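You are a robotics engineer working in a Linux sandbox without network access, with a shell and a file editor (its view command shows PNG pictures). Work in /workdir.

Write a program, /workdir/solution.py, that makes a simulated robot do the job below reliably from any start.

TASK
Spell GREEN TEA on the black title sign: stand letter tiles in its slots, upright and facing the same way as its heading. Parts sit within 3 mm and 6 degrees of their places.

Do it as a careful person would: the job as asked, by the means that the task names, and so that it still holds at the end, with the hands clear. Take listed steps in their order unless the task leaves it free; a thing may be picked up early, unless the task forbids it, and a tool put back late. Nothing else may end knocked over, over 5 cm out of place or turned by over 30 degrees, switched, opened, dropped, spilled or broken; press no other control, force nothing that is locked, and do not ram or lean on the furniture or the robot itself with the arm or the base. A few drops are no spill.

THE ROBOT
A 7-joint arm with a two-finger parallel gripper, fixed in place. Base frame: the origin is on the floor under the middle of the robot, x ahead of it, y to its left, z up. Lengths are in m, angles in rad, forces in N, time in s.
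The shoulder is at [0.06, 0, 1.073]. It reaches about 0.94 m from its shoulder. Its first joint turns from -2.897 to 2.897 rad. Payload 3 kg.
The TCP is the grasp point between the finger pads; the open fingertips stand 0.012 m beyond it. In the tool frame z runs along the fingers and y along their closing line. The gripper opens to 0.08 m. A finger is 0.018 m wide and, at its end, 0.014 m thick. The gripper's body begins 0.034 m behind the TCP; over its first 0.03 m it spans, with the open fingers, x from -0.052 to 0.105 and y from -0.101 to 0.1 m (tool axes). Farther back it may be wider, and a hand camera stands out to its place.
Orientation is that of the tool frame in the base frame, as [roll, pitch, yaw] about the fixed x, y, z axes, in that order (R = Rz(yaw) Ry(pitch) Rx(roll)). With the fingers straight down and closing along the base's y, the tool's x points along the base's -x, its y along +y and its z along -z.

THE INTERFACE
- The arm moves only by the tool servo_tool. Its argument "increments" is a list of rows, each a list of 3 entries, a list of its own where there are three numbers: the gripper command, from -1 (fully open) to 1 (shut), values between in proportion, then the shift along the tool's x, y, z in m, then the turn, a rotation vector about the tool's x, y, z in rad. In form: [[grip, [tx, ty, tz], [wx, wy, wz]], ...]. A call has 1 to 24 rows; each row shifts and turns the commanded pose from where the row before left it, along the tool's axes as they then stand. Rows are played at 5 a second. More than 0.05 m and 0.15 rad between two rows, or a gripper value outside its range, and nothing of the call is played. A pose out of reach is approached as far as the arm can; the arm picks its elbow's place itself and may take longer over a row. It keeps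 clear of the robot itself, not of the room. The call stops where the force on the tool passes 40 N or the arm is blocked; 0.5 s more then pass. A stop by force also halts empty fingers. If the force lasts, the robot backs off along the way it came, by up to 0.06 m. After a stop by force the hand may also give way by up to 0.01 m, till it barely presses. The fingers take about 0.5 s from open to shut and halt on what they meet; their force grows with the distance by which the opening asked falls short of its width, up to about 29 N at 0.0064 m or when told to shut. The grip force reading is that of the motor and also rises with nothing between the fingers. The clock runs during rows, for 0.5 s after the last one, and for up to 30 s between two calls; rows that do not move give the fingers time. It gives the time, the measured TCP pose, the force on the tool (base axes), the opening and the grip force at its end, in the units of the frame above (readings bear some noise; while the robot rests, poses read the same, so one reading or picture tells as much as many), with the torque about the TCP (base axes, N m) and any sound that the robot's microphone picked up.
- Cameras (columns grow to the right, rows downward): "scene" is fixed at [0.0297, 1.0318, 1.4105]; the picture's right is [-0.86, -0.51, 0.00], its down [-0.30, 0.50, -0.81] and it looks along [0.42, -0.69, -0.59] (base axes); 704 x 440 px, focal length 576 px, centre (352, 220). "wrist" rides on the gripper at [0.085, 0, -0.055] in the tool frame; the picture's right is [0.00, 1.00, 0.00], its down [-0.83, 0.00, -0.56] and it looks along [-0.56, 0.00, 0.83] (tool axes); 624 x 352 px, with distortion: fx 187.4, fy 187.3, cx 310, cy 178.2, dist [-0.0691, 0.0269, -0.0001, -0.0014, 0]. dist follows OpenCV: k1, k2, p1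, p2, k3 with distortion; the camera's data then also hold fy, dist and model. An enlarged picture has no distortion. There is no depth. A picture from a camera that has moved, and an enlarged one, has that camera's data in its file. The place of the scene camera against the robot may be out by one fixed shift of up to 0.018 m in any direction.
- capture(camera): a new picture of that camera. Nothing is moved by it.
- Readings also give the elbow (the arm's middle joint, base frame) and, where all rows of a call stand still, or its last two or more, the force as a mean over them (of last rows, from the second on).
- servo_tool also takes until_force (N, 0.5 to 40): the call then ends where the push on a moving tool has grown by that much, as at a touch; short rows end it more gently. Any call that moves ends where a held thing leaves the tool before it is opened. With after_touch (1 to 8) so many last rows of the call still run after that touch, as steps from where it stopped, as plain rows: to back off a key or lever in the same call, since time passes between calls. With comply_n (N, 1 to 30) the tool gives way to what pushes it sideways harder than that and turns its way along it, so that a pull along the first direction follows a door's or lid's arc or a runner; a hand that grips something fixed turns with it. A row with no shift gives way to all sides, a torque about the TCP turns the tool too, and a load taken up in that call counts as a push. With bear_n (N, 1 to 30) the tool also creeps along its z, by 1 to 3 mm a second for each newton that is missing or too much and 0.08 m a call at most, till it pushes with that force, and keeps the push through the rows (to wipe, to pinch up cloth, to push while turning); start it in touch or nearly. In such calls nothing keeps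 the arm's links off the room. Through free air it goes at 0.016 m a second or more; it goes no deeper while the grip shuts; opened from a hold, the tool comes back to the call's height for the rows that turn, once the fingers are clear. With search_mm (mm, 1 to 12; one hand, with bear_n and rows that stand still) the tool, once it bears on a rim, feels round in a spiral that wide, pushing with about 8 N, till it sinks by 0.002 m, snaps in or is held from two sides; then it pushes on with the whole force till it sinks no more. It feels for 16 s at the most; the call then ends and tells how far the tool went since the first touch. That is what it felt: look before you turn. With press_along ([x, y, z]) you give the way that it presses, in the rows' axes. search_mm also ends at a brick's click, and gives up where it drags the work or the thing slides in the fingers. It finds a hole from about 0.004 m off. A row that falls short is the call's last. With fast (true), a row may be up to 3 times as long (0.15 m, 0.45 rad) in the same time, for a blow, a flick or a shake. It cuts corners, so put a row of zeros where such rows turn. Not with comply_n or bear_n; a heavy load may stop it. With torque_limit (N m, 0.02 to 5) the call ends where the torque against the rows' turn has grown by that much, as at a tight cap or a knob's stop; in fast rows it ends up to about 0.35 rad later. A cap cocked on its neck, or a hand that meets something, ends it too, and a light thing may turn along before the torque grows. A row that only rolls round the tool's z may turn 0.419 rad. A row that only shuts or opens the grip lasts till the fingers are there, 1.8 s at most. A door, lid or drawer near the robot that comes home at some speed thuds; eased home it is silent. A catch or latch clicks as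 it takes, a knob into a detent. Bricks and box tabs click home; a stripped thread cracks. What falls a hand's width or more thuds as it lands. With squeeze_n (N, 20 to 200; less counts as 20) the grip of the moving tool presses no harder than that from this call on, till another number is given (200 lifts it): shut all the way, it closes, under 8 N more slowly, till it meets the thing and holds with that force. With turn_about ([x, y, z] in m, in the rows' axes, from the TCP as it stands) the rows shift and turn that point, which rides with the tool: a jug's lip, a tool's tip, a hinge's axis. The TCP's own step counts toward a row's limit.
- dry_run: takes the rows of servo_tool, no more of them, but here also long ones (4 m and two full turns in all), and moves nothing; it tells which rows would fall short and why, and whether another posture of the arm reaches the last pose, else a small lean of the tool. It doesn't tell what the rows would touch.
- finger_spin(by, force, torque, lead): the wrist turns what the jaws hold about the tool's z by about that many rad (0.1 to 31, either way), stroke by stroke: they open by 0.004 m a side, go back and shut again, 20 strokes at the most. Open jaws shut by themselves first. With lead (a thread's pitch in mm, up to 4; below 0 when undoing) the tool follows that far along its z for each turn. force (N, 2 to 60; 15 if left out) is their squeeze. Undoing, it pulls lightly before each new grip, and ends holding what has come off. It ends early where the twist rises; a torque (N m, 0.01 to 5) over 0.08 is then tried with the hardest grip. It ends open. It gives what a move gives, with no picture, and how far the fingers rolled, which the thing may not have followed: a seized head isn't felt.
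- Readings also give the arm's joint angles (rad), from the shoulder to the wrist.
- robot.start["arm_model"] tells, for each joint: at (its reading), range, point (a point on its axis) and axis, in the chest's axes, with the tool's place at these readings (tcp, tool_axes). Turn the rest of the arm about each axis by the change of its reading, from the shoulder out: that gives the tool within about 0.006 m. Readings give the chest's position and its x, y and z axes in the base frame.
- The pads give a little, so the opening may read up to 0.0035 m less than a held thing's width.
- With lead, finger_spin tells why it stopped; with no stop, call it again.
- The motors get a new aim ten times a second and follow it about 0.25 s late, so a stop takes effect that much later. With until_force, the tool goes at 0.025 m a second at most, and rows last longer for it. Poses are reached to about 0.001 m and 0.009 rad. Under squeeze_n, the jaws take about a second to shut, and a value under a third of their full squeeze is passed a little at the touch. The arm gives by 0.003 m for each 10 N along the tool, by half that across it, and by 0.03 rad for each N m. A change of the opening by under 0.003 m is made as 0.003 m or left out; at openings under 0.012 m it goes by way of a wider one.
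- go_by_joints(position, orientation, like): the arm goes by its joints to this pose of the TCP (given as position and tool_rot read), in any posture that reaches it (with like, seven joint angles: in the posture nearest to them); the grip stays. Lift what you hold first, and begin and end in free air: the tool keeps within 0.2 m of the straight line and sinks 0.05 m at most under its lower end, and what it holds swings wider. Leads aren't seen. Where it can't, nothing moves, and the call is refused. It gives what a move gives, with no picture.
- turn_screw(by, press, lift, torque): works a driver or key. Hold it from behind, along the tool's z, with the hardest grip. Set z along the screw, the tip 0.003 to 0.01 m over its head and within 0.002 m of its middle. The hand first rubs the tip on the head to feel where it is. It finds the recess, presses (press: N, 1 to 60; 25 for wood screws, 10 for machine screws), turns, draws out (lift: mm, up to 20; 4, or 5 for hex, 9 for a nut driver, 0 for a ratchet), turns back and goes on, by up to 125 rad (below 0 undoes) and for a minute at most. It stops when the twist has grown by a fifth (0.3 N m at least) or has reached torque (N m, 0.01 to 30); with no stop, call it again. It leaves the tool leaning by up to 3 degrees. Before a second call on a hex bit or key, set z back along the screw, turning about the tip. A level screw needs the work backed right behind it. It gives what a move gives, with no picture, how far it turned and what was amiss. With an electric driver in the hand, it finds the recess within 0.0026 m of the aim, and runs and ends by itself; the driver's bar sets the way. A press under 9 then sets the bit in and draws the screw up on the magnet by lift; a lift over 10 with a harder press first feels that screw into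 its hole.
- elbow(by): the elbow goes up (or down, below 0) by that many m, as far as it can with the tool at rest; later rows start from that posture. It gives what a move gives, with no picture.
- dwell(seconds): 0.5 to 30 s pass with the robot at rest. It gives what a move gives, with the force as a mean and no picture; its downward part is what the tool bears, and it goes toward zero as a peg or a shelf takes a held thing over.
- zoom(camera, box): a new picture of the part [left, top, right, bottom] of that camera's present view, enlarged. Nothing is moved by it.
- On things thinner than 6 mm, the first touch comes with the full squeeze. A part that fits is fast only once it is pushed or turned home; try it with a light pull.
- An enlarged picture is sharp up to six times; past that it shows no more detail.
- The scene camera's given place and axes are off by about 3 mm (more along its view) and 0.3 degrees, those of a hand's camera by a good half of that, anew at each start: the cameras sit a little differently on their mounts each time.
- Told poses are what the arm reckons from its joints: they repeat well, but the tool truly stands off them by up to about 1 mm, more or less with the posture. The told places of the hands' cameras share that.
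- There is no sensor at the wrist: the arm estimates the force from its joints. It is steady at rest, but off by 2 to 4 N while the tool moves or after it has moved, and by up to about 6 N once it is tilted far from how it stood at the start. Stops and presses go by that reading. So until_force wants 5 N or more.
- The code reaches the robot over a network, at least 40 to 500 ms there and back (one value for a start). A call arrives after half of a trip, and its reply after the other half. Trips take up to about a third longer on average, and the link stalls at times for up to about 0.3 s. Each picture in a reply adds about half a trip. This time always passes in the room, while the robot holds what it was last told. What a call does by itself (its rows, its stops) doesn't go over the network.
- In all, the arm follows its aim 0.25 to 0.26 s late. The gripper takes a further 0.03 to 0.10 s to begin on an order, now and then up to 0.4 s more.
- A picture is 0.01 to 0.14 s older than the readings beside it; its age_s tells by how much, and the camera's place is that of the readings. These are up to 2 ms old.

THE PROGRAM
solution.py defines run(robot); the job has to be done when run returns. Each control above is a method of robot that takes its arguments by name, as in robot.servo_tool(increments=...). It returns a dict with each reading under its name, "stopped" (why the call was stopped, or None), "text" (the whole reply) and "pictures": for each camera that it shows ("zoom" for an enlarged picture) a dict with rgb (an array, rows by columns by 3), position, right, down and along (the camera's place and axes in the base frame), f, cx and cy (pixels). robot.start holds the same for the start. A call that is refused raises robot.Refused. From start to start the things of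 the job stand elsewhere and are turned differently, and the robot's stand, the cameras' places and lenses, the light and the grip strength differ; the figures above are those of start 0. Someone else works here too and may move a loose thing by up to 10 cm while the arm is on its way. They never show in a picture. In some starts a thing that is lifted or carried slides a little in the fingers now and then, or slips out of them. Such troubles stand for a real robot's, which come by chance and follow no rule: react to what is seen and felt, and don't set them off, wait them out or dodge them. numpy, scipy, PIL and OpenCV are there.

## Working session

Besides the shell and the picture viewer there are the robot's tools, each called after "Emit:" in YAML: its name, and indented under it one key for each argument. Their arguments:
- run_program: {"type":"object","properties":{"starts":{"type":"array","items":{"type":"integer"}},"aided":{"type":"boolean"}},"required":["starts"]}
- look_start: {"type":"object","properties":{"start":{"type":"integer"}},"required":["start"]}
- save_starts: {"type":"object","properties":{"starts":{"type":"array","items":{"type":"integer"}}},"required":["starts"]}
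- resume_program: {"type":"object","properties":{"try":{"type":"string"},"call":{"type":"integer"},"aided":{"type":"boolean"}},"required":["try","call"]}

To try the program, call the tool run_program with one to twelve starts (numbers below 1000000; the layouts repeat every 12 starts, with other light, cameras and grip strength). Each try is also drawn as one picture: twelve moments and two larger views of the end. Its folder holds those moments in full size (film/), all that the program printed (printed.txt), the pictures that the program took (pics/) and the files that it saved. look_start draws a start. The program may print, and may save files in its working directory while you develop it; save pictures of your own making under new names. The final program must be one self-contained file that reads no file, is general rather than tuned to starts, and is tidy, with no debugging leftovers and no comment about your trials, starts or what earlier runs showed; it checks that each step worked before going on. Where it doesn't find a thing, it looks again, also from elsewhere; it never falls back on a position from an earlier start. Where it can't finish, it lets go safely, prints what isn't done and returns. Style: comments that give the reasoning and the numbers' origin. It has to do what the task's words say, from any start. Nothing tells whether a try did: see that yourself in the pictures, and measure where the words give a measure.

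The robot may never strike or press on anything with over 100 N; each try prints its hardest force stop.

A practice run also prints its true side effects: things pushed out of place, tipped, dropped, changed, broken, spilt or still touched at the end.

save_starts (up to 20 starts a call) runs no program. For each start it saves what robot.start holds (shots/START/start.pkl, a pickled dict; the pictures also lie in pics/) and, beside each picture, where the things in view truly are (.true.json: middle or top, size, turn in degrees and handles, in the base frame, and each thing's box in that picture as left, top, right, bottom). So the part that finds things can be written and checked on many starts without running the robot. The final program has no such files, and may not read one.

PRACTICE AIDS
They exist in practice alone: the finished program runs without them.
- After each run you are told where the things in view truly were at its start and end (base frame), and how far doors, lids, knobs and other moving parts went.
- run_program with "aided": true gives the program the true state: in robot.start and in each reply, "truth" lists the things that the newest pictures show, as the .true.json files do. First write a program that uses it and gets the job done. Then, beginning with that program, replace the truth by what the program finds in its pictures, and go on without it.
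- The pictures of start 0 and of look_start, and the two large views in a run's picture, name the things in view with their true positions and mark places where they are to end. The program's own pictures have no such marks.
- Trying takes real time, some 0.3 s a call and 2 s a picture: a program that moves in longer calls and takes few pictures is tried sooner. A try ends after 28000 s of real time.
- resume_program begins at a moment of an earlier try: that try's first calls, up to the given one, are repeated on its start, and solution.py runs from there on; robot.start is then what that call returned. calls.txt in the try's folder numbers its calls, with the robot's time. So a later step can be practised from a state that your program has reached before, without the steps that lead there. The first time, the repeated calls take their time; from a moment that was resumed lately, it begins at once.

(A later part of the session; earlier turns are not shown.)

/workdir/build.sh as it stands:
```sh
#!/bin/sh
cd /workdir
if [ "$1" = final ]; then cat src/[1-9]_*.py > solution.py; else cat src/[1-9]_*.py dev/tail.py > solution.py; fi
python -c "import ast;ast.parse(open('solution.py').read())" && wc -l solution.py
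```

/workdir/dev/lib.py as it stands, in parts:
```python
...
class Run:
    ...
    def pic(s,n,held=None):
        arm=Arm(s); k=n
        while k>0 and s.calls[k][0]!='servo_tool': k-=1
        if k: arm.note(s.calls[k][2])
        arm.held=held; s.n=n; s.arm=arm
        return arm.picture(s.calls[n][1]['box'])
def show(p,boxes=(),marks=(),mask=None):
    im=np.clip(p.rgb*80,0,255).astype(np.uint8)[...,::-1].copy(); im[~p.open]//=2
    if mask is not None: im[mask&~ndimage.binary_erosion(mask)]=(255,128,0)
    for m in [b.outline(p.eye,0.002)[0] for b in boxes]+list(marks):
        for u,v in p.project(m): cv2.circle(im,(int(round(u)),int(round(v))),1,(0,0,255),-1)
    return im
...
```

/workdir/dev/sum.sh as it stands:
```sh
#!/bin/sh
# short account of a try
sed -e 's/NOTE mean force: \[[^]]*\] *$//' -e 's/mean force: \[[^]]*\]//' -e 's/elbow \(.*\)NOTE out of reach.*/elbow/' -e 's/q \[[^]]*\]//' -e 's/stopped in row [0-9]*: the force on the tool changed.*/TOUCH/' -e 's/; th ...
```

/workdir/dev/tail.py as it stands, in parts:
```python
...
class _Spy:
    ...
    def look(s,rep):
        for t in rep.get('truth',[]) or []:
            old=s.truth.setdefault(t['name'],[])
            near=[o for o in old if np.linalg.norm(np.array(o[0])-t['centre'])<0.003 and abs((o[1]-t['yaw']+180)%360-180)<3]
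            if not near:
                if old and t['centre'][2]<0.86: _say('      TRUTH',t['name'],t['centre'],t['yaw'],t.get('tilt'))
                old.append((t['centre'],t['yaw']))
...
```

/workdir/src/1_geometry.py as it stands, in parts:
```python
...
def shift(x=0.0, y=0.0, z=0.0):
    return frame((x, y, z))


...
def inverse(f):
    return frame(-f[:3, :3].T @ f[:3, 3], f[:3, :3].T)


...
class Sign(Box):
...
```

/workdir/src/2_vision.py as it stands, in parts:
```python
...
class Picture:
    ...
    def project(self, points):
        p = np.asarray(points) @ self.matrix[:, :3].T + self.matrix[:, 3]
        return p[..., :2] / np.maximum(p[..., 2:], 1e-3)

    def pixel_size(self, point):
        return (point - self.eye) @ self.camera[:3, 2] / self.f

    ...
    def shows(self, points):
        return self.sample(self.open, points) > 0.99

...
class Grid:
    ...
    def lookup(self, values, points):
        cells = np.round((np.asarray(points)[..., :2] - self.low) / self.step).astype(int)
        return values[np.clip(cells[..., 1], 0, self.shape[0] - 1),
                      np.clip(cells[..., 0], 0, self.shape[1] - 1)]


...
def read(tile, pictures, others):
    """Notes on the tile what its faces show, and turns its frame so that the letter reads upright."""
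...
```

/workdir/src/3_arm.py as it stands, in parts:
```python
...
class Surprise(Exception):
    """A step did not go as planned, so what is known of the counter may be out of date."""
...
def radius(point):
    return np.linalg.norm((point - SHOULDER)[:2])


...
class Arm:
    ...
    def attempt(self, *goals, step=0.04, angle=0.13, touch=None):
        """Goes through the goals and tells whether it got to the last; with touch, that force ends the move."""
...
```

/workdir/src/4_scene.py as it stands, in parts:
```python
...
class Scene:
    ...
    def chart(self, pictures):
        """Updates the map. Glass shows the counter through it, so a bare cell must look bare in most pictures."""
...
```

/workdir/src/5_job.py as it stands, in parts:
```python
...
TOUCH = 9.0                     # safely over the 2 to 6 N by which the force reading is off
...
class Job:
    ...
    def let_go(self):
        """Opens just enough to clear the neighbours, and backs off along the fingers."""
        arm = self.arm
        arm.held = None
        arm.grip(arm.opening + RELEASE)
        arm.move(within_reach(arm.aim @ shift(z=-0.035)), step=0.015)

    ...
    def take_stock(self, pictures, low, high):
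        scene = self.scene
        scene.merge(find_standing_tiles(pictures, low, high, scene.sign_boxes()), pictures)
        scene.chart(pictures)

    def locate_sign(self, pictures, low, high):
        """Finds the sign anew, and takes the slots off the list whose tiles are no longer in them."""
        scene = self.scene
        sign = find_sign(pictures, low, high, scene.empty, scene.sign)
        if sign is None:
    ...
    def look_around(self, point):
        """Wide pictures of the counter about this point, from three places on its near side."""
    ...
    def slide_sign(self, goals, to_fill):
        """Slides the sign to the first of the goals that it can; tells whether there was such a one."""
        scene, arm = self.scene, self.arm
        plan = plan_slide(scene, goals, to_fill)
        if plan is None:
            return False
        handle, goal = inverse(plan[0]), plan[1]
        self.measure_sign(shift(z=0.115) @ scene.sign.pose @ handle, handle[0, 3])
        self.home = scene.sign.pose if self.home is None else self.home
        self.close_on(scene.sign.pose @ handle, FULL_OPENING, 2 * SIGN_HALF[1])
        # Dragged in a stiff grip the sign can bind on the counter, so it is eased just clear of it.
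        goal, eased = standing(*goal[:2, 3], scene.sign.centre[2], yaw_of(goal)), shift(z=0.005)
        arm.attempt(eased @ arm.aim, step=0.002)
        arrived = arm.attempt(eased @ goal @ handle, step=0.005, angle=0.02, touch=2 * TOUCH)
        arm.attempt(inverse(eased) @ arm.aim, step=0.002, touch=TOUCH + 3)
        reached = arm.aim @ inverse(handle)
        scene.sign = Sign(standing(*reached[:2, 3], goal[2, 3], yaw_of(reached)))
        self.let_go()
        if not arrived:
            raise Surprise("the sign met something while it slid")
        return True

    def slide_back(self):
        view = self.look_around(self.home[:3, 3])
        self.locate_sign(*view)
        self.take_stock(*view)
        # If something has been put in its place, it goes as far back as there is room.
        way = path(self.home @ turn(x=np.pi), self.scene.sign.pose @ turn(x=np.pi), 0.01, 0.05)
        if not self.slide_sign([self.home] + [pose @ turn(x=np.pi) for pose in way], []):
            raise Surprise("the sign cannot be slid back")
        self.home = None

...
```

```bash
cd /workdir && python - <<'E'
s=open('src/5_job.py').read()
a=s.index("        arm.attempt(eased @ arm.aim, step=0.002)"); b=s.index("    def slide_back")
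s=s[:a]+'''        arrived = arm.attempt(eased @ arm.aim, eased @ goal @ handle, step=0.005, angle=0.02, touch=2 * TOUCH)
        arm.attempt(shift(z=-0.012) @ arm.aim, step=0.002, touch=TOUCH)
        scene.sign = Sign(arm.aim @ inverse(handle))
        self.let_go()
        if not arrived:
            raise Surprise("the sign met something while it slid")
        self.locate_sign(*self.look_around(scene.sign.centre))
        return True

'''+s[b:]
s=s.replace('''        scene.chart(pictures)

''','''        scene.chart(pictures)
        # White things off the counter or far out of reach are of no use, even if they look like tiles.
        scene.tiles = [tile for tile in scene.tiles
                       if scene.grid.lookup(scene.inset, tile.centre) > 0 and radius(tile.centre) < 0.97]

''')
open('src/5_job.py','w').write(s)
E
./build.sh
```

```text
1547 solution.py
```

Emit:
run_program:
  starts: [5,7,8,9,10,11]
  aided: true

```text
start 5: the program ran to its end; ended at 449 s after 301 calls; force stops 0; side effects: none; picture: runs/011_start5/film.png
truly, at the start (base frame, m): title sign middle [0.521, 0.442, 0.818], turned 44.0 degrees; letter g tile middle [0.781, 0.064, 0.836], turned -49.0 degrees; letter r tile middle [0.396, 0.501, 0.836], turned -47.0 degrees; letter e tile middle [0.275, 0.467, 0.829], turned 134.0 degrees; letter e tile middle [0.428, 0.467, 0.836], turned -47.0 degrees; letter n tile middle [0.723, 0.014, 0.836], turned -49.0 degrees; letter t tile middle [0.318, 0.422, 0.829], turned -46.0 degrees; letter e tile middle [0.819, 0.122, 0.829], turned -78.0 degrees; letter a tile middle [0.662, 0.085, 0.836], turned -49.0 degrees; letter k tile middle [0.693, 0.05, 0.836], turned -49.0 degrees; walnut letter rack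 middle [0.722, 0.075, 0.808], turned -49.0 degrees; letter l tile middle [0.75, 0.099, 0.836], turned -49.0 degrees
truly, at the end (base frame, m): title sign middle [0.521, 0.442, 0.818], turned 44.0 degrees; letter g tile middle [0.407, 0.335, 0.851], turned 44.0 degrees; letter r tile middle [0.437, 0.364, 0.851], turned 44.0 degrees; letter e tile middle [0.498, 0.422, 0.851], turned 44.0 degrees; letter e tile middle [0.468, 0.392, 0.851], turned 44.0 degrees; letter n tile middle [0.529, 0.451, 0.851], turned 44.0 degrees; letter t tile middle [0.573, 0.493, 0.851], turned 44.0 degrees; letter e tile middle [0.604, 0.522, 0.851], turned 44.0 degrees; letter a tile middle [0.635, 0.551, 0.851], turned 44.0 degrees; letter m tile middle [0.373, 0.415, 0.836], turned -47.0 degrees; letter s tile middle [0.364, 0.536, 0.836], turned -47.0 degrees; oak letter rack middle [0.369, 0.476, 0.808], turned -47.0 degrees; bottle cap middle [0.39, 0.692, 0.916], turned -35.0 degrees; bitters bottle middle [0.39, 0.692, 0.865], turned -35.0 degrees
GREEN TEA stands on the sign.
clock 449 cpu 14 calls 394

start 7: the program ran to its end; ended at 452 s after 291 calls; force stops 0; side effects: none; picture: runs/011_start7/film.png
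truly, at the start (base frame, m): title sign middle [0.504, 0.534, 0.818], turned -159.0 degrees; letter g tile middle [0.77, 0.249, 0.829], turned 129.0 degrees; letter r tile middle [0.153, 0.648, 0.829], turned -83.0 degrees; letter e tile middle [0.24, 0.621, 0.836], turned -67.0 degrees; letter e tile middle [0.328, 0.607, 0.836], turned -67.0 degrees; letter n tile middle [0.706, 0.152, 0.836], turned -45.0 degrees; letter t tile middle [0.222, 0.664, 0.836], turned -67.0 degrees; letter e tile middle [0.717, 0.3, 0.829], turned 140.0 degrees; letter a tile middle [0.593, 0.323, 0.829], turned 148.0 degrees; letter m tile middle [0.258, 0.578, 0.836], turned -67.0 degrees
truly, at the end (base frame, m): title sign middle [0.503, 0.535, 0.818], turned -160.0 degrees; letter g tile middle [0.635, 0.529, 0.807], turned 115.0 degrees; letter r tile middle [0.611, 0.576, 0.851], turned -160.0 degrees; letter e tile middle [0.24, 0.621, 0.836], turned -67.0 degrees; letter e tile middle [0.328, 0.607, 0.836], turned -67.0 degrees; letter n tile middle [0.705, 0.151, 0.836], turned -46.0 degrees; letter t tile middle [0.222, 0.664, 0.836], turned -67.0 degrees; letter e tile middle [0.717, 0.3, 0.829], turned 140.0 degrees; letter a tile middle [0.593, 0.323, 0.829], turned 148.0 degrees; letter m tile middle [0.258, 0.578, 0.836], turned -67.0 degrees; oak letter rack middle [0.275, 0.636, 0.808], turned -67.0 degrees; letter s tile middle [0.292, 0.694, 0.836], turned -67.0 degrees
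Looking again: the tile slipped out of the fingers.
Looking again: no tile for the empty slots was found or can be taken.
Looking again: no tile for the empty slots was found or can be taken.
Looking again: no tile for the empty slots was found or can be taken.
Looking again: no tile for the empty slots was found or can be taken.
Looking again: no tile for the empty slots was found or can be taken.
Looking again: no tile for the empty slots was found or can be taken.
Looking again: no tile for the empty slots was found or can be taken.
Not done: no tile in slot 1 (G), slot 3 (E), slot 4 (E), slot 5 (N), slot 6 (T), slot 7 (E), slot 8 (A)
clock 452 cpu 45 calls 371

start 8: the program ran to its end; ended at 401 s after 252 calls; force stops 0; side effects: none; picture: runs/011_start8/film.png
truly, at the start (base frame, m): title sign middle [0.636, 0.481, 0.818], turned -179.0 degrees; letter g tile middle [0.893, 0.164, 0.836], turned -59.0 degrees; letter r tile middle [0.395, 0.634, 0.836], turned -42.0 degrees; letter e tile middle [0.344, 0.578, 0.836], turned -42.0 degrees; letter e tile middle [0.43, 0.602, 0.836], turned -42.0 degrees; letter n tile middle [0.848, 0.09, 0.829], turned -148.0 degrees; letter t tile middle [0.26, 0.604, 0.829], turned -72.0 degrees; letter e tile middle [0.845, 0.245, 0.836], turned -59.0 degrees; letter a tile middle [0.729, 0.217, 0.829], turned -68.0 degrees; letter m tile middle [0.379, 0.546, 0.836], turned -42.0 degrees; oak letter rack middle [0.37, 0.606, 0.808], turned -43.0 degrees; letter s tile middle [0.361, 0.666, 0.836], turned -42.0 degrees
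truly, at the end (base frame, m): title sign middle [0.636, 0.481, 0.818], turned -180.0 degrees; letter g tile middle [0.793, 0.482, 0.851], turned -180.0 degrees; letter r tile middle [0.751, 0.482, 0.851], turned 180.0 degrees; letter e tile middle [0.341, 0.589, 0.84], turned -35.0 degrees; letter e tile middle [0.709, 0.482, 0.851], turned -180.0 degrees; letter n tile middle [0.848, 0.09, 0.829], turned -148.0 degrees; letter t tile middle [0.26, 0.604, 0.829], turned -72.0 degrees; letter e tile middle [0.667, 0.482, 0.851], turned -180.0 degrees; letter a tile middle [0.638, 0.268, 0.829], turned 30.0 degrees; letter k tile middle [0.768, 0.179, 0.836], turned -62.0 degrees; walnut letter rack middle [0.802, 0.195, 0.808], turned -65.0 degrees; letter l tile middle [0.837, 0.211, 0.836], turned -65.0 degrees; shot glass middle [1.032, 0.213, 0.83], turned -45.0 degrees; highball glass middle [1.152, 0.22, 0.873], turned -45.0 degrees; cocktail glass middle [1.266, 0.05, 0.87], turned -45.0 degrees; toy truck middle [1.115, 0.443, 0.833], turned -39.0 degrees
truly, parts that move: middle toy truck wheel turns from 0 (shut) to 360 (open) degrees: -0 at the start, -0 to -0 on the way, -0 at the end
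Looking again: the tile slipped out of the fingers.
Traceback (most recent call last):
  File "solution.py", line 1544, in run
    try: _run(_Spy(robot))
         ~~~~^^^^^^^^^^^^^
  File "solution.py", line 1477, in run
    job.work()
    ~~~~~~~~^^
  File "solution.py", line 1449, in work
    if not self.step():
           ~~~~~~~~~^^
  File "solution.py", line 1429, in step
    if self.work_on(slot):
       ~~~~~~~~~~~~^^^^^^
  File "solution.py", line 1523, in w
    try: r=fn(self,*a,**k)
           ~~^^^^^^^^^^^^^
  File "solution.py", line 1366, in work_on
    self.take(tile, plan[0])
    ~~~~~~~~~^^^^^^^^^^^^^^^
  File "solution.py", line 1523, in w
    try: r=fn(self,*a,**k)
           ~~^^^^^^^^^^^^^
  File "solution.py", line 1236, in take
    self.close_on(grip.tool, grip.opening, grip.width)
    ~~~~~~~~~~~~~^^^^^^^^^^^^^^^^^^^^^^^^^^^^^^^^^^^^^
  File "solution.py", line 1100, in close_on
    if not arm.attempt(tool, step=0.005, touch=TOUCH):
           ~~~~~~~~~~~^^^^^^^^^^^^^^^^^^^^^^^^^^^^^^^
  File "solution.py", line 714, in attempt
    stopped = self.note(self.robot.servo_tool(increments=rows[first:first + 24], **guard))["stopped"]
                        ~~~~~~~~~~~~~~~~~~~~~^^^^^^^^^^^^^^^^^^^^^^^^^^^^^^^^^^^^^^^^^^^^
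  File "solution.py", line 1512, in call
    _LOG.append((name,kw,keep)); s.look(rep)
                                 ~~~~~~^^^^^
  File "solution.py", line 1505, in look
    old.append((t['centre'],t['yaw']))
                            ~^^^^^^^
KeyError: 'yaw'

clock 401 cpu 20 calls 324

start 9: the program ran to its end; ended at 582 s after 338 calls; force stops 0; side effects: none; picture: runs/011_start9/film.png
truly, at the start (base frame, m): title sign middle [0.476, 0.627, 0.818], turned 53.0 degrees; letter g tile middle [0.786, 0.262, 0.836], turned -65.0 degrees; letter r tile middle [0.302, 0.757, 0.836], turned -28.0 degrees; letter e tile middle [0.266, 0.69, 0.836], turned -28.0 degrees; letter e tile middle [0.344, 0.735, 0.836], turned -28.0 degrees; letter n tile middle [0.717, 0.23, 0.836], turned -65.0 degrees; letter t tile middle [0.225, 0.713, 0.836], turned -28.0 degrees; letter e tile middle [0.747, 0.347, 0.836], turned -65.0 degrees; letter a tile middle [0.678, 0.315, 0.836], turned -65.0 degrees
truly, at the end (base frame, m): title sign middle [0.474, 0.626, 0.818], turned 54.0 degrees; letter g tile middle [0.787, 0.262, 0.836], turned -65.0 degrees; letter r tile middle [0.406, 0.533, 0.851], turned 54.0 degrees; letter e tile middle [0.542, 0.719, 0.851], turned 54.0 degrees; letter e tile middle [0.344, 0.736, 0.836], turned -29.0 degrees; letter n tile middle [0.48, 0.635, 0.851], turned 54.0 degrees; letter t tile middle [0.517, 0.685, 0.851], turned 54.0 degrees; letter e tile middle [0.457, 0.601, 0.851], turned 54.0 degrees; letter a tile middle [0.567, 0.753, 0.851], turned 54.0 degrees; letter l tile middle [0.767, 0.305, 0.836], turned -66.0 degrees; walnut letter rack middle [0.734, 0.289, 0.808], turned -66.0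 degrees; letter k tile middle [0.698, 0.273, 0.836], turned -66.0 degrees; shot glass middle [0.926, 0.319, 0.83], turned -45.0 degrees; highball glass middle [1.046, 0.326, 0.873], turned -45.0 degrees; toy truck middle [1.009, 0.549, 0.833], turned -39.0 degrees; middle toy truck wheel middle [1.024, 0.537, 0.81], turned to -0.0 degrees (shut 0.0, open 360.0)
truly, parts that move: middle toy truck wheel turns from 0 (shut) to 360 (open) degrees: -0 at the start, -0 to -0 on the way, -0 at the end
Looking again: no tile for the empty slots was found or can be taken.
Looking again: a tile is not where it was.
Looking again: no tile for the empty slots was found or can be taken.
Traceback (most recent call last):
  File "solution.py", line 1544, in run
    try: _run(_Spy(robot))
         ~~~~^^^^^^^^^^^^^
  File "solution.py", line 1477, in run
    job.work()
    ~~~~~~~~^^
  File "solution.py", line 1449, in work
    if not self.step():
           ~~~~~~~~~^^
  File "solution.py", line 1429, in step
    if self.work_on(slot):
       ~~~~~~~~~~~~^^^^^^
  File "solution.py", line 1523, in w
    try: r=fn(self,*a,**k)
           ~~^^^^^^^^^^^^^
  File "solution.py", line 1366, in work_on
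    self.take(tile, plan[0])
    ~~~~~~~~~^^^^^^^^^^^^^^^
  File "solution.py", line 1523, in w
    try: r=fn(self,*a,**k)
           ~~^^^^^^^^^^^^^
  File "solution.py", line 1236, in take
    self.close_on(grip.tool, grip.opening, grip.width)
    ~~~~~~~~~~~~~^^^^^^^^^^^^^^^^^^^^^^^^^^^^^^^^^^^^^
  File "solution.py", line 1100, in close_on
    if not arm.attempt(tool, step=0.005, touch=TOUCH):
           ~~~~~~~~~~~^^^^^^^^^^^^^^^^^^^^^^^^^^^^^^^
  File "solution.py", line 714, in attempt
    stopped = self.note(self.robot.servo_tool(increments=rows[first:first + 24], **guard))["stopped"]
                        ~~~~~~~~~~~~~~~~~~~~~^^^^^^^^^^^^^^^^^^^^^^^^^^^^^^^^^^^^^^^^^^^^
  File "solution.py", line 1512, in call
    _LOG.append((name,kw,keep)); s.look(rep)
                                 ~~~~~~^^^^^
  File "solution.py", line 1505, in look
    old.append((t['centre'],t['yaw']))
                            ~^^^^^^^
KeyError: 'yaw'

clock 581 cpu 27 calls 443

start 10: the program ran to its end; ended at 808 s after 428 calls; force stops 0; side effects: none; picture: runs/011_start10/film.png
truly, at the start (base frame, m): title sign middle [0.532, 0.484, 0.818], turned -142.0 degrees; letter g tile middle [0.903, 0.117, 0.829], turned 133.0 degrees; letter r tile middle [0.4, 0.608, 0.829], turned -70.0 degrees; letter e tile middle [0.326, 0.512, 0.836], turned -43.0 degrees; letter e tile middle [0.412, 0.535, 0.836], turned -43.0 degrees; letter n tile middle [0.774, 0.039, 0.836], turned -55.0 degrees; letter t tile middle [0.291, 0.544, 0.836], turned -43.0 degrees; letter e tile middle [0.781, 0.16, 0.836], turned -55.0 degrees; letter a tile middle [0.719, 0.116, 0.836], turned -55.0 degrees; letter m tile middle [0.36, 0.48, 0.836], turned -43.0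 degrees; oak letter rack middle [0.352, 0.54, 0.808], turned -43.0 degrees; letter s tile middle [0.344, 0.6, 0.836], turned -43.0 degrees; letter k tile middle [0.746, 0.077, 0.836], turned -55.0 degrees
truly, at the end (base frame, m): title sign middle [0.529, 0.477, 0.818], turned -142.0 degrees; letter g tile middle [0.653, 0.574, 0.851], turned -142.0 degrees; letter r tile middle [0.62, 0.548, 0.851], turned -142.0 degrees; letter e tile middle [0.587, 0.523, 0.851], turned -142.0 degrees; letter e tile middle [0.554, 0.497, 0.851], turned -142.0 degrees; letter n tile middle [0.521, 0.471, 0.851], turned -143.0 degrees; letter t tile middle [0.471, 0.433, 0.851], turned -142.0 degrees; letter e tile middle [0.438, 0.406, 0.851], turned -142.0 degrees; letter a tile middle [0.405, 0.382, 0.851], turned -142.0 degrees; letter m tile middle [0.358, 0.479, 0.836], turned -46.0 degrees; oak letter rack middle [0.351, 0.54, 0.808], turned -45.0 degrees
Looking again: the tile slipped out of the fingers.
Looking again: a tile is not where it was.
Looking again: no tile for the empty slots was found or can be taken.
GREEN TEA stands on the sign.
clock 808 cpu 30 calls 548

start 11: the program ran to its end; ended at 481 s after 303 calls; force stops 0; side effects: none; picture: runs/011_start11/film.png
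truly, at the start (base frame, m): title sign middle [0.609, 0.467, 0.818], turned -88.0 degrees; letter g tile middle [0.84, 0.113, 0.836], turned -51.0 degrees; letter r tile middle [0.348, 0.568, 0.836], turned -45.0 degrees; letter e tile middle [0.294, 0.514, 0.836], turned -45.0 degrees; letter e tile middle [0.255, 0.613, 0.829], turned -148.0 degrees; letter n tile middle [0.781, 0.065, 0.836], turned -51.0 degrees; letter t tile middle [0.261, 0.547, 0.836], turned -45.0 degrees; letter e tile middle [0.78, 0.185, 0.836], turned -51.0 degrees; letter a tile middle [0.721, 0.137, 0.836], turned -51.0 degrees; letter m tile middle [0.327, 0.481, 0.836], turned -45.0 degrees; letter s tile middle [0.315, 0.601, 0.836], turned -45.0 degrees; oak letter rack middle [0.321, 0.541, 0.808], turned -45.0 degrees; bottle cap middle [0.39, 0.763, 0.916], turned -35.0 degrees; bitters bottle middle [0.39, 0.763, 0.865], turned -35.0 degrees
truly, at the end (base frame, m): title sign middle [0.609, 0.468, 0.818], turned -89.0 degrees; letter g tile middle [0.605, 0.625, 0.851], turned -89.0 degrees; letter r tile middle [0.606, 0.583, 0.851], turned -89.0 degrees; letter e tile middle [0.607, 0.541, 0.851], turned -89.0 degrees; letter e tile middle [0.607, 0.499, 0.851], turned -89.0 degrees; letter n tile middle [0.609, 0.457, 0.851], turned -90.0 degrees; letter t tile middle [0.61, 0.395, 0.851], turned -89.0 degrees; letter e tile middle [0.612, 0.353, 0.851], turned -89.0 degrees; letter a tile middle [0.612, 0.311, 0.851], turned -89.0 degrees; letter m tile middle [0.33, 0.483, 0.836], turned -44.0 degrees; oak letter rack middle [0.323, 0.543, 0.808], turned -44.0 degrees; letter s tile middle [0.315, 0.602, 0.836], turned -44.0 degrees
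Looking again: a tile is not where it was.
GREEN TEA stands on the sign.
clock 481 cpu 18 calls 394
```

```bash
cd /workdir && python - <<'E'
s=open('dev/tail.py').read()
s=s.replace("        for t in rep.get('truth',[]) or []:\n","        for t in rep.get('truth',[]) or []:\n            if 'yaw' not in t: continue\n")
open('dev/tail.py','w').write(s)
E
for s in 7 8 10; do echo == $s; grep -c '> take T' runs/011_start$s/trace.txt; grep -B9 -m1 '! .*slipped' runs/011_start$s/trace.txt | sed -e 's/NOTE mean force: \[[^]]*\]//' -e 's/q \[[^]]*\]//' | cut -c1-260; grep '> take T' runs/011_start$s/trace.txt | cut -c1-30 | tr '\n' ' '; echo; done
```

```text
== 7
2
  92.0       #54 9 [0.7777, 0.2348, 0.8503] F [0.4, -0.7, 1.3] w 0.0342   
  93.2       TRUTH letter g tile [0.769, 0.248, 0.829] 126.0 0
  93.2       #55 1 [0.7777, 0.2349, 0.8505] F [0.8, -0.2, 1.5] w 0.0139   
  94.7       TRUTH letter g tile [0.769, 0.248, 0.843] 126.0 0
  94.7       #56 4 [0.7775, 0.2349, 0.8647] F [0.3, -0.2, -1.8] w 0.0139   
  94.7 > seat 0
  94.7 > measure_sign (0.5893 0.5742 0.9574 yaw -165.6 tilt 0.0) -0.1570
  98.3       TRUTH letter g tile [0.63, 0.534, 0.807] 126.0 90
  98.3       #57 15 [0.6118, 0.4872, 0.9569] F [-0.3, 0.6, -1.0] w 0.0  stopped in row 15: the held thing left the tool; the commanded pose is now the measured one  | heard: thud
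  98.3 ! measure_sign the tile slipped out of the fingers
  78.3 > take Tile[G 0.88 (0.7  202.1 > take Tile[R 0.95 (0.1 
== 8
7
 218.2       #137 4 [0.3404, 0.5772, 0.8907] F [-1.9, -1.5, 0.3] w 0.034   
 220.6       #138 9 [0.3411, 0.5774, 0.856] F [-1.7, -0.6, 0.8] w 0.034   
 221.7       #139 1 [0.3411, 0.5774, 0.8556] F [-2.7, -0.3, 1.1] w 0.0139   
 223.1       TRUTH letter e tile [0.342, 0.576, 0.852] -44.0 0
 223.1       #140 4 [0.3406, 0.5775, 0.8708] F [-1.8, -0.3, 0.6] w 0.0139   
 223.1 > seat 2
 223.1 > measure_sign (0.6621 0.3973 0.9550 yaw 163.7 tilt 0.2) -0.0730
 224.3       TRUTH letter e tile [0.341, 0.589, 0.84] -35.0 30
 224.3       #141 24 [0.3613, 0.569, 0.9506] F [-1.8, -1.1, -2.1] w 0.0  stopped in row 4: the held thing left the tool; the commanded pose is now the measured one 
 224.3 ! measure_sign the tile slipped out of the fingers
  66.6 > take Tile[A 0.90 (0.7  133.9 > take Tile[G 0.89 (0.8  169.6 > take Tile[R 0.94 (0.3  209.7 > take Tile[E 0.93 (0.3  263.7 > take Tile[E 0.93 (0.4  344.7 > take Tile[E 0.93 (0.8  390.6 > take Tile[N 0.94 (0.8 
== 10
10
 386.4       TRUTH walnut letter rack [0.78, 0.101, 0.808] -54.0 0
 386.4       TRUTH letter l tile [0.811, 0.124, 0.836] -53.0 0
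 386.4       #207 1 [0.7769, 0.0422, 0.8525] F [-2.2, -2.4, -0.3] w 0.0141   
 388.2       TRUTH letter n tile [0.777, 0.041, 0.852] -57.0 0
 388.2       #208 5 [0.7771, 0.0423, 0.8678] F [-2.9, -0.1, -2.6] w 0.0141   
 388.2 > seat 4
 388.2 > measure_sign (0.5280 0.4747 0.9514 yaw 37.2 tilt 0.1) 0.0110
 389.8       TRUTH letter n tile [0.777, 0.041, 0.836] -52.0 0
 389.8       #209 24 [0.7732, 0.049, 0.9509] F [-3.3, -1.9, -0.9] w 0.0  stopped in row 4: the held thing left the tool; the commanded pose is now the measured one 
 389.8 ! measure_sign the tile slipped out of the fingers
  81.0 > take Tile[G 0.89 (0.9  119.0 > take Tile[G 0.88 (0.7  208.5 > take Tile[R 0.93 (0.4  272.8 > take Tile[E 0.92 (0.3  325.7 > take Tile[E 0.75 (0.4  371.5 > take Tile[N 0.95 (0.7  435.3 > take Tile[N 0.90 (0.7  473.9 > take Tile[T 0.99 (0.2  636.0 > take Tile[A 0.93 (0.7  727.8 > take Tile[E 0.93 (0.7 
```

View /workdir/runs/011_start7/film.png

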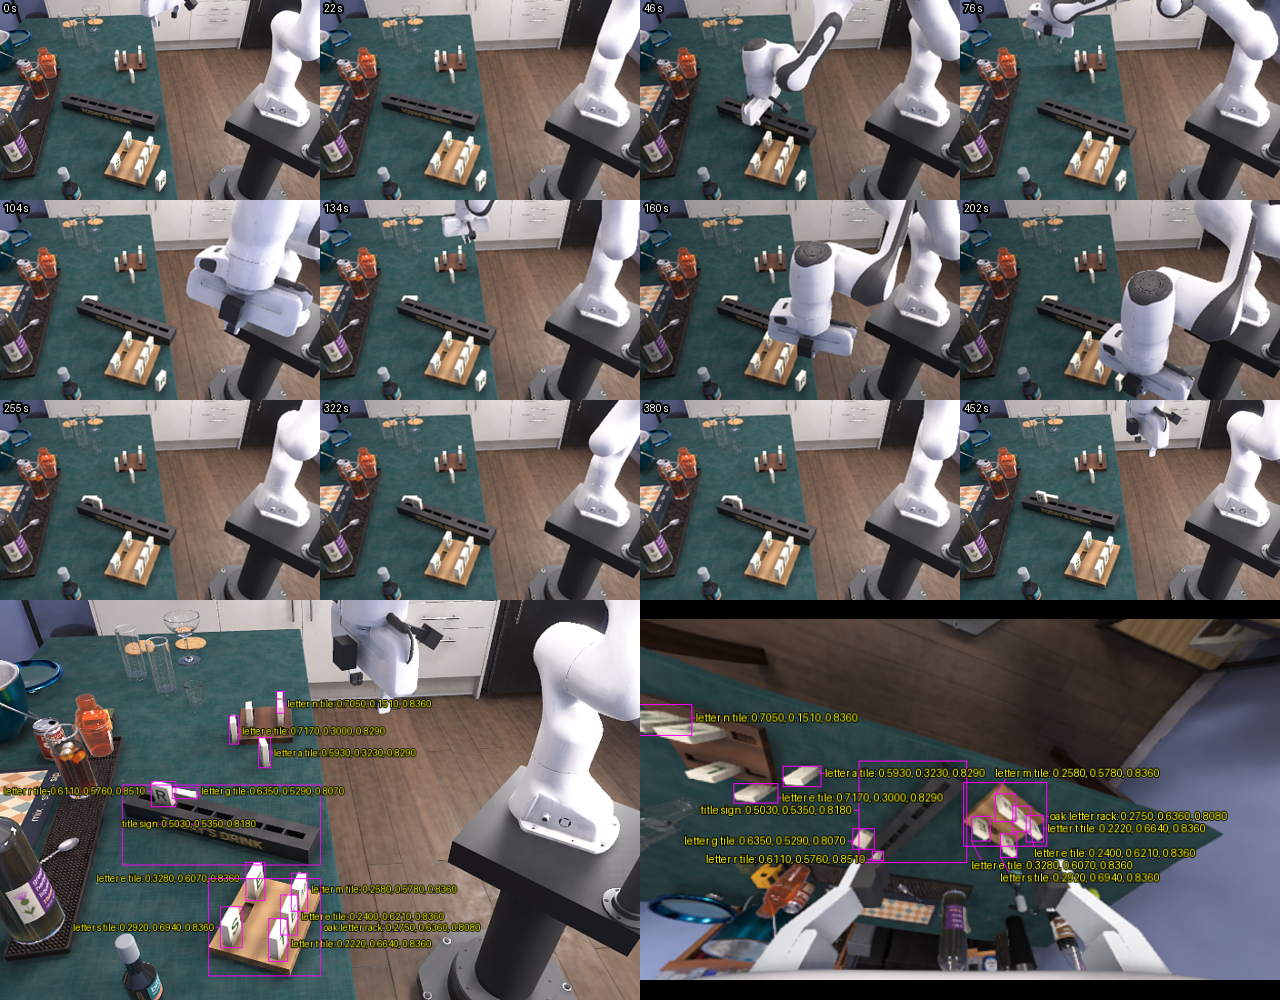

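```bash
cd /workdir && cat > dev/a.py <<'E'
exec(open('/workdir/dev/lib.py').read())
ims=[]
for name,pt,n0 in (('011_start7',(0.635,0.529,0.807),58),('011_start8',(0.341,0.589,0.84),142)):
    r=Run(name); got=[]
    for n,c in r.calls.items():
        if c[0]=='zoom' and n>n0 and len(got)<8:
            p=r.pic(n); u,v=p.project(np.array(pt)); H,W=p.open.shape
            if 10<u<W-10 and 10<v<H-10 and p.shows(np.array([pt]))[0]:
                h=0.06/p.pixel_size(np.array(pt)); M=np.array([[175/h,0,175-175/h*u],[0,175/h,175-175/h*v]])
                got.append(cv2.resize(cv2.warpAffine(show(p),M,(350,350)),(220,220))); print(n,end=' ')
    ims.append(np.hstack(got+[got[0]*0]*(8-len(got)))); print(p.open.shape)
cv2.imwrite('dev/m.png',np.vstack(ims))
E
python dev/a.py; grep -A16 -m1 '224.3 > survey' runs/011_start8/trace.txt | head -1; awk '$1>224 && $1<270' runs/011_start8/trace.txt | grep -m1 -A1 '< take_stock' | head -1; grep -A11 '24[0-9.]* < take_stock' runs/011_start8/trace.txt | cut -c1-100; dev/sum.sh runs/011_start9 150 '|< inspect Tile.G|TRUTH letter g'
```

```text
65 67 69 71 132 134 135 143 (350, 624)
149 151 153 155 197 212 (350, 624)
 224.3 > survey
 251.4 < take_stock  
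 124.4 < take_stock  
           Tile[R 0.90 (0.3921 0.6296 0.8390 yaw -41.0 tilt 0.0) rim 0.816]
           Tile[E 0.89 (0.3412 0.5744 0.8394 yaw -42.5 tilt 0.0) rim 0.816]
           Tile[S 0.91 (0.3578 0.6615 0.8389 yaw -45.2 tilt 0.0) rim 0.816]
           Tile[M 0.84 (0.3757 0.5427 0.8387 yaw -41.2 tilt 0.0) rim 0.816]
           Tile[T 0.94 (0.2575 0.6001 0.8328 yaw -71.7 tilt 0.0) rim 0.800]
           Tile[E 0.89 (0.4264 0.5979 0.8395 yaw -39.0 tilt 0.0) rim 0.816]
           Tile[N 0.92 (0.8439 0.0892 0.8295 yaw -148.6 tilt 0.0) rim 0.800]
           Tile[G 0.90 (0.8535 0.1688 0.8364 yaw -64.8 tilt 0.0) rim 0.816]
           Tile[K 0.93 (0.7646 0.1789 0.8376 yaw -61.8 tilt 0.0) rim 0.816]
           Tile[E 0.88 (0.8141 0.2531 0.8369 yaw -65.7 tilt 0.0) rim 0.816]
           Tile[L 0.96 (0.8340 0.2105 0.8364 yaw -66.1 tilt 0.0) rim 0.816]
  22.9 > slide_sign [89] [5 6 7]
  68.0 > survey
 182.6       #110 3 [0.4548, 0.6354, 0.8699] F [0.8, -0.3, -2.1] w 0.014  stopped in row 3: it sank and bears again, or is held from two sides  | the 
 195.7 ! inspect a tile is not where it was
 195.7 ! work_on a tile is not where it was
 195.7 > survey
 281.4 > survey
 358.1       #210 3 [0.4392, 0.6729, 0.8687] F [-1.6, 0.2, 1.1] w 0.014  stopped in row 3: it sank and bears again, or is held from two sides  | the t
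 371.9 > slide_sign [106] []
 502.5 < inspect Tile[G 0.89 (0.7865 0.2610 0.8348 yaw -65.6 tilt 0.0) rim 0.816] 
 574.4 < inspect Tile[G 0.90 (0.7875 0.2646 0.8356 yaw -65.5 tilt 0.0) rim 0.816] 
```

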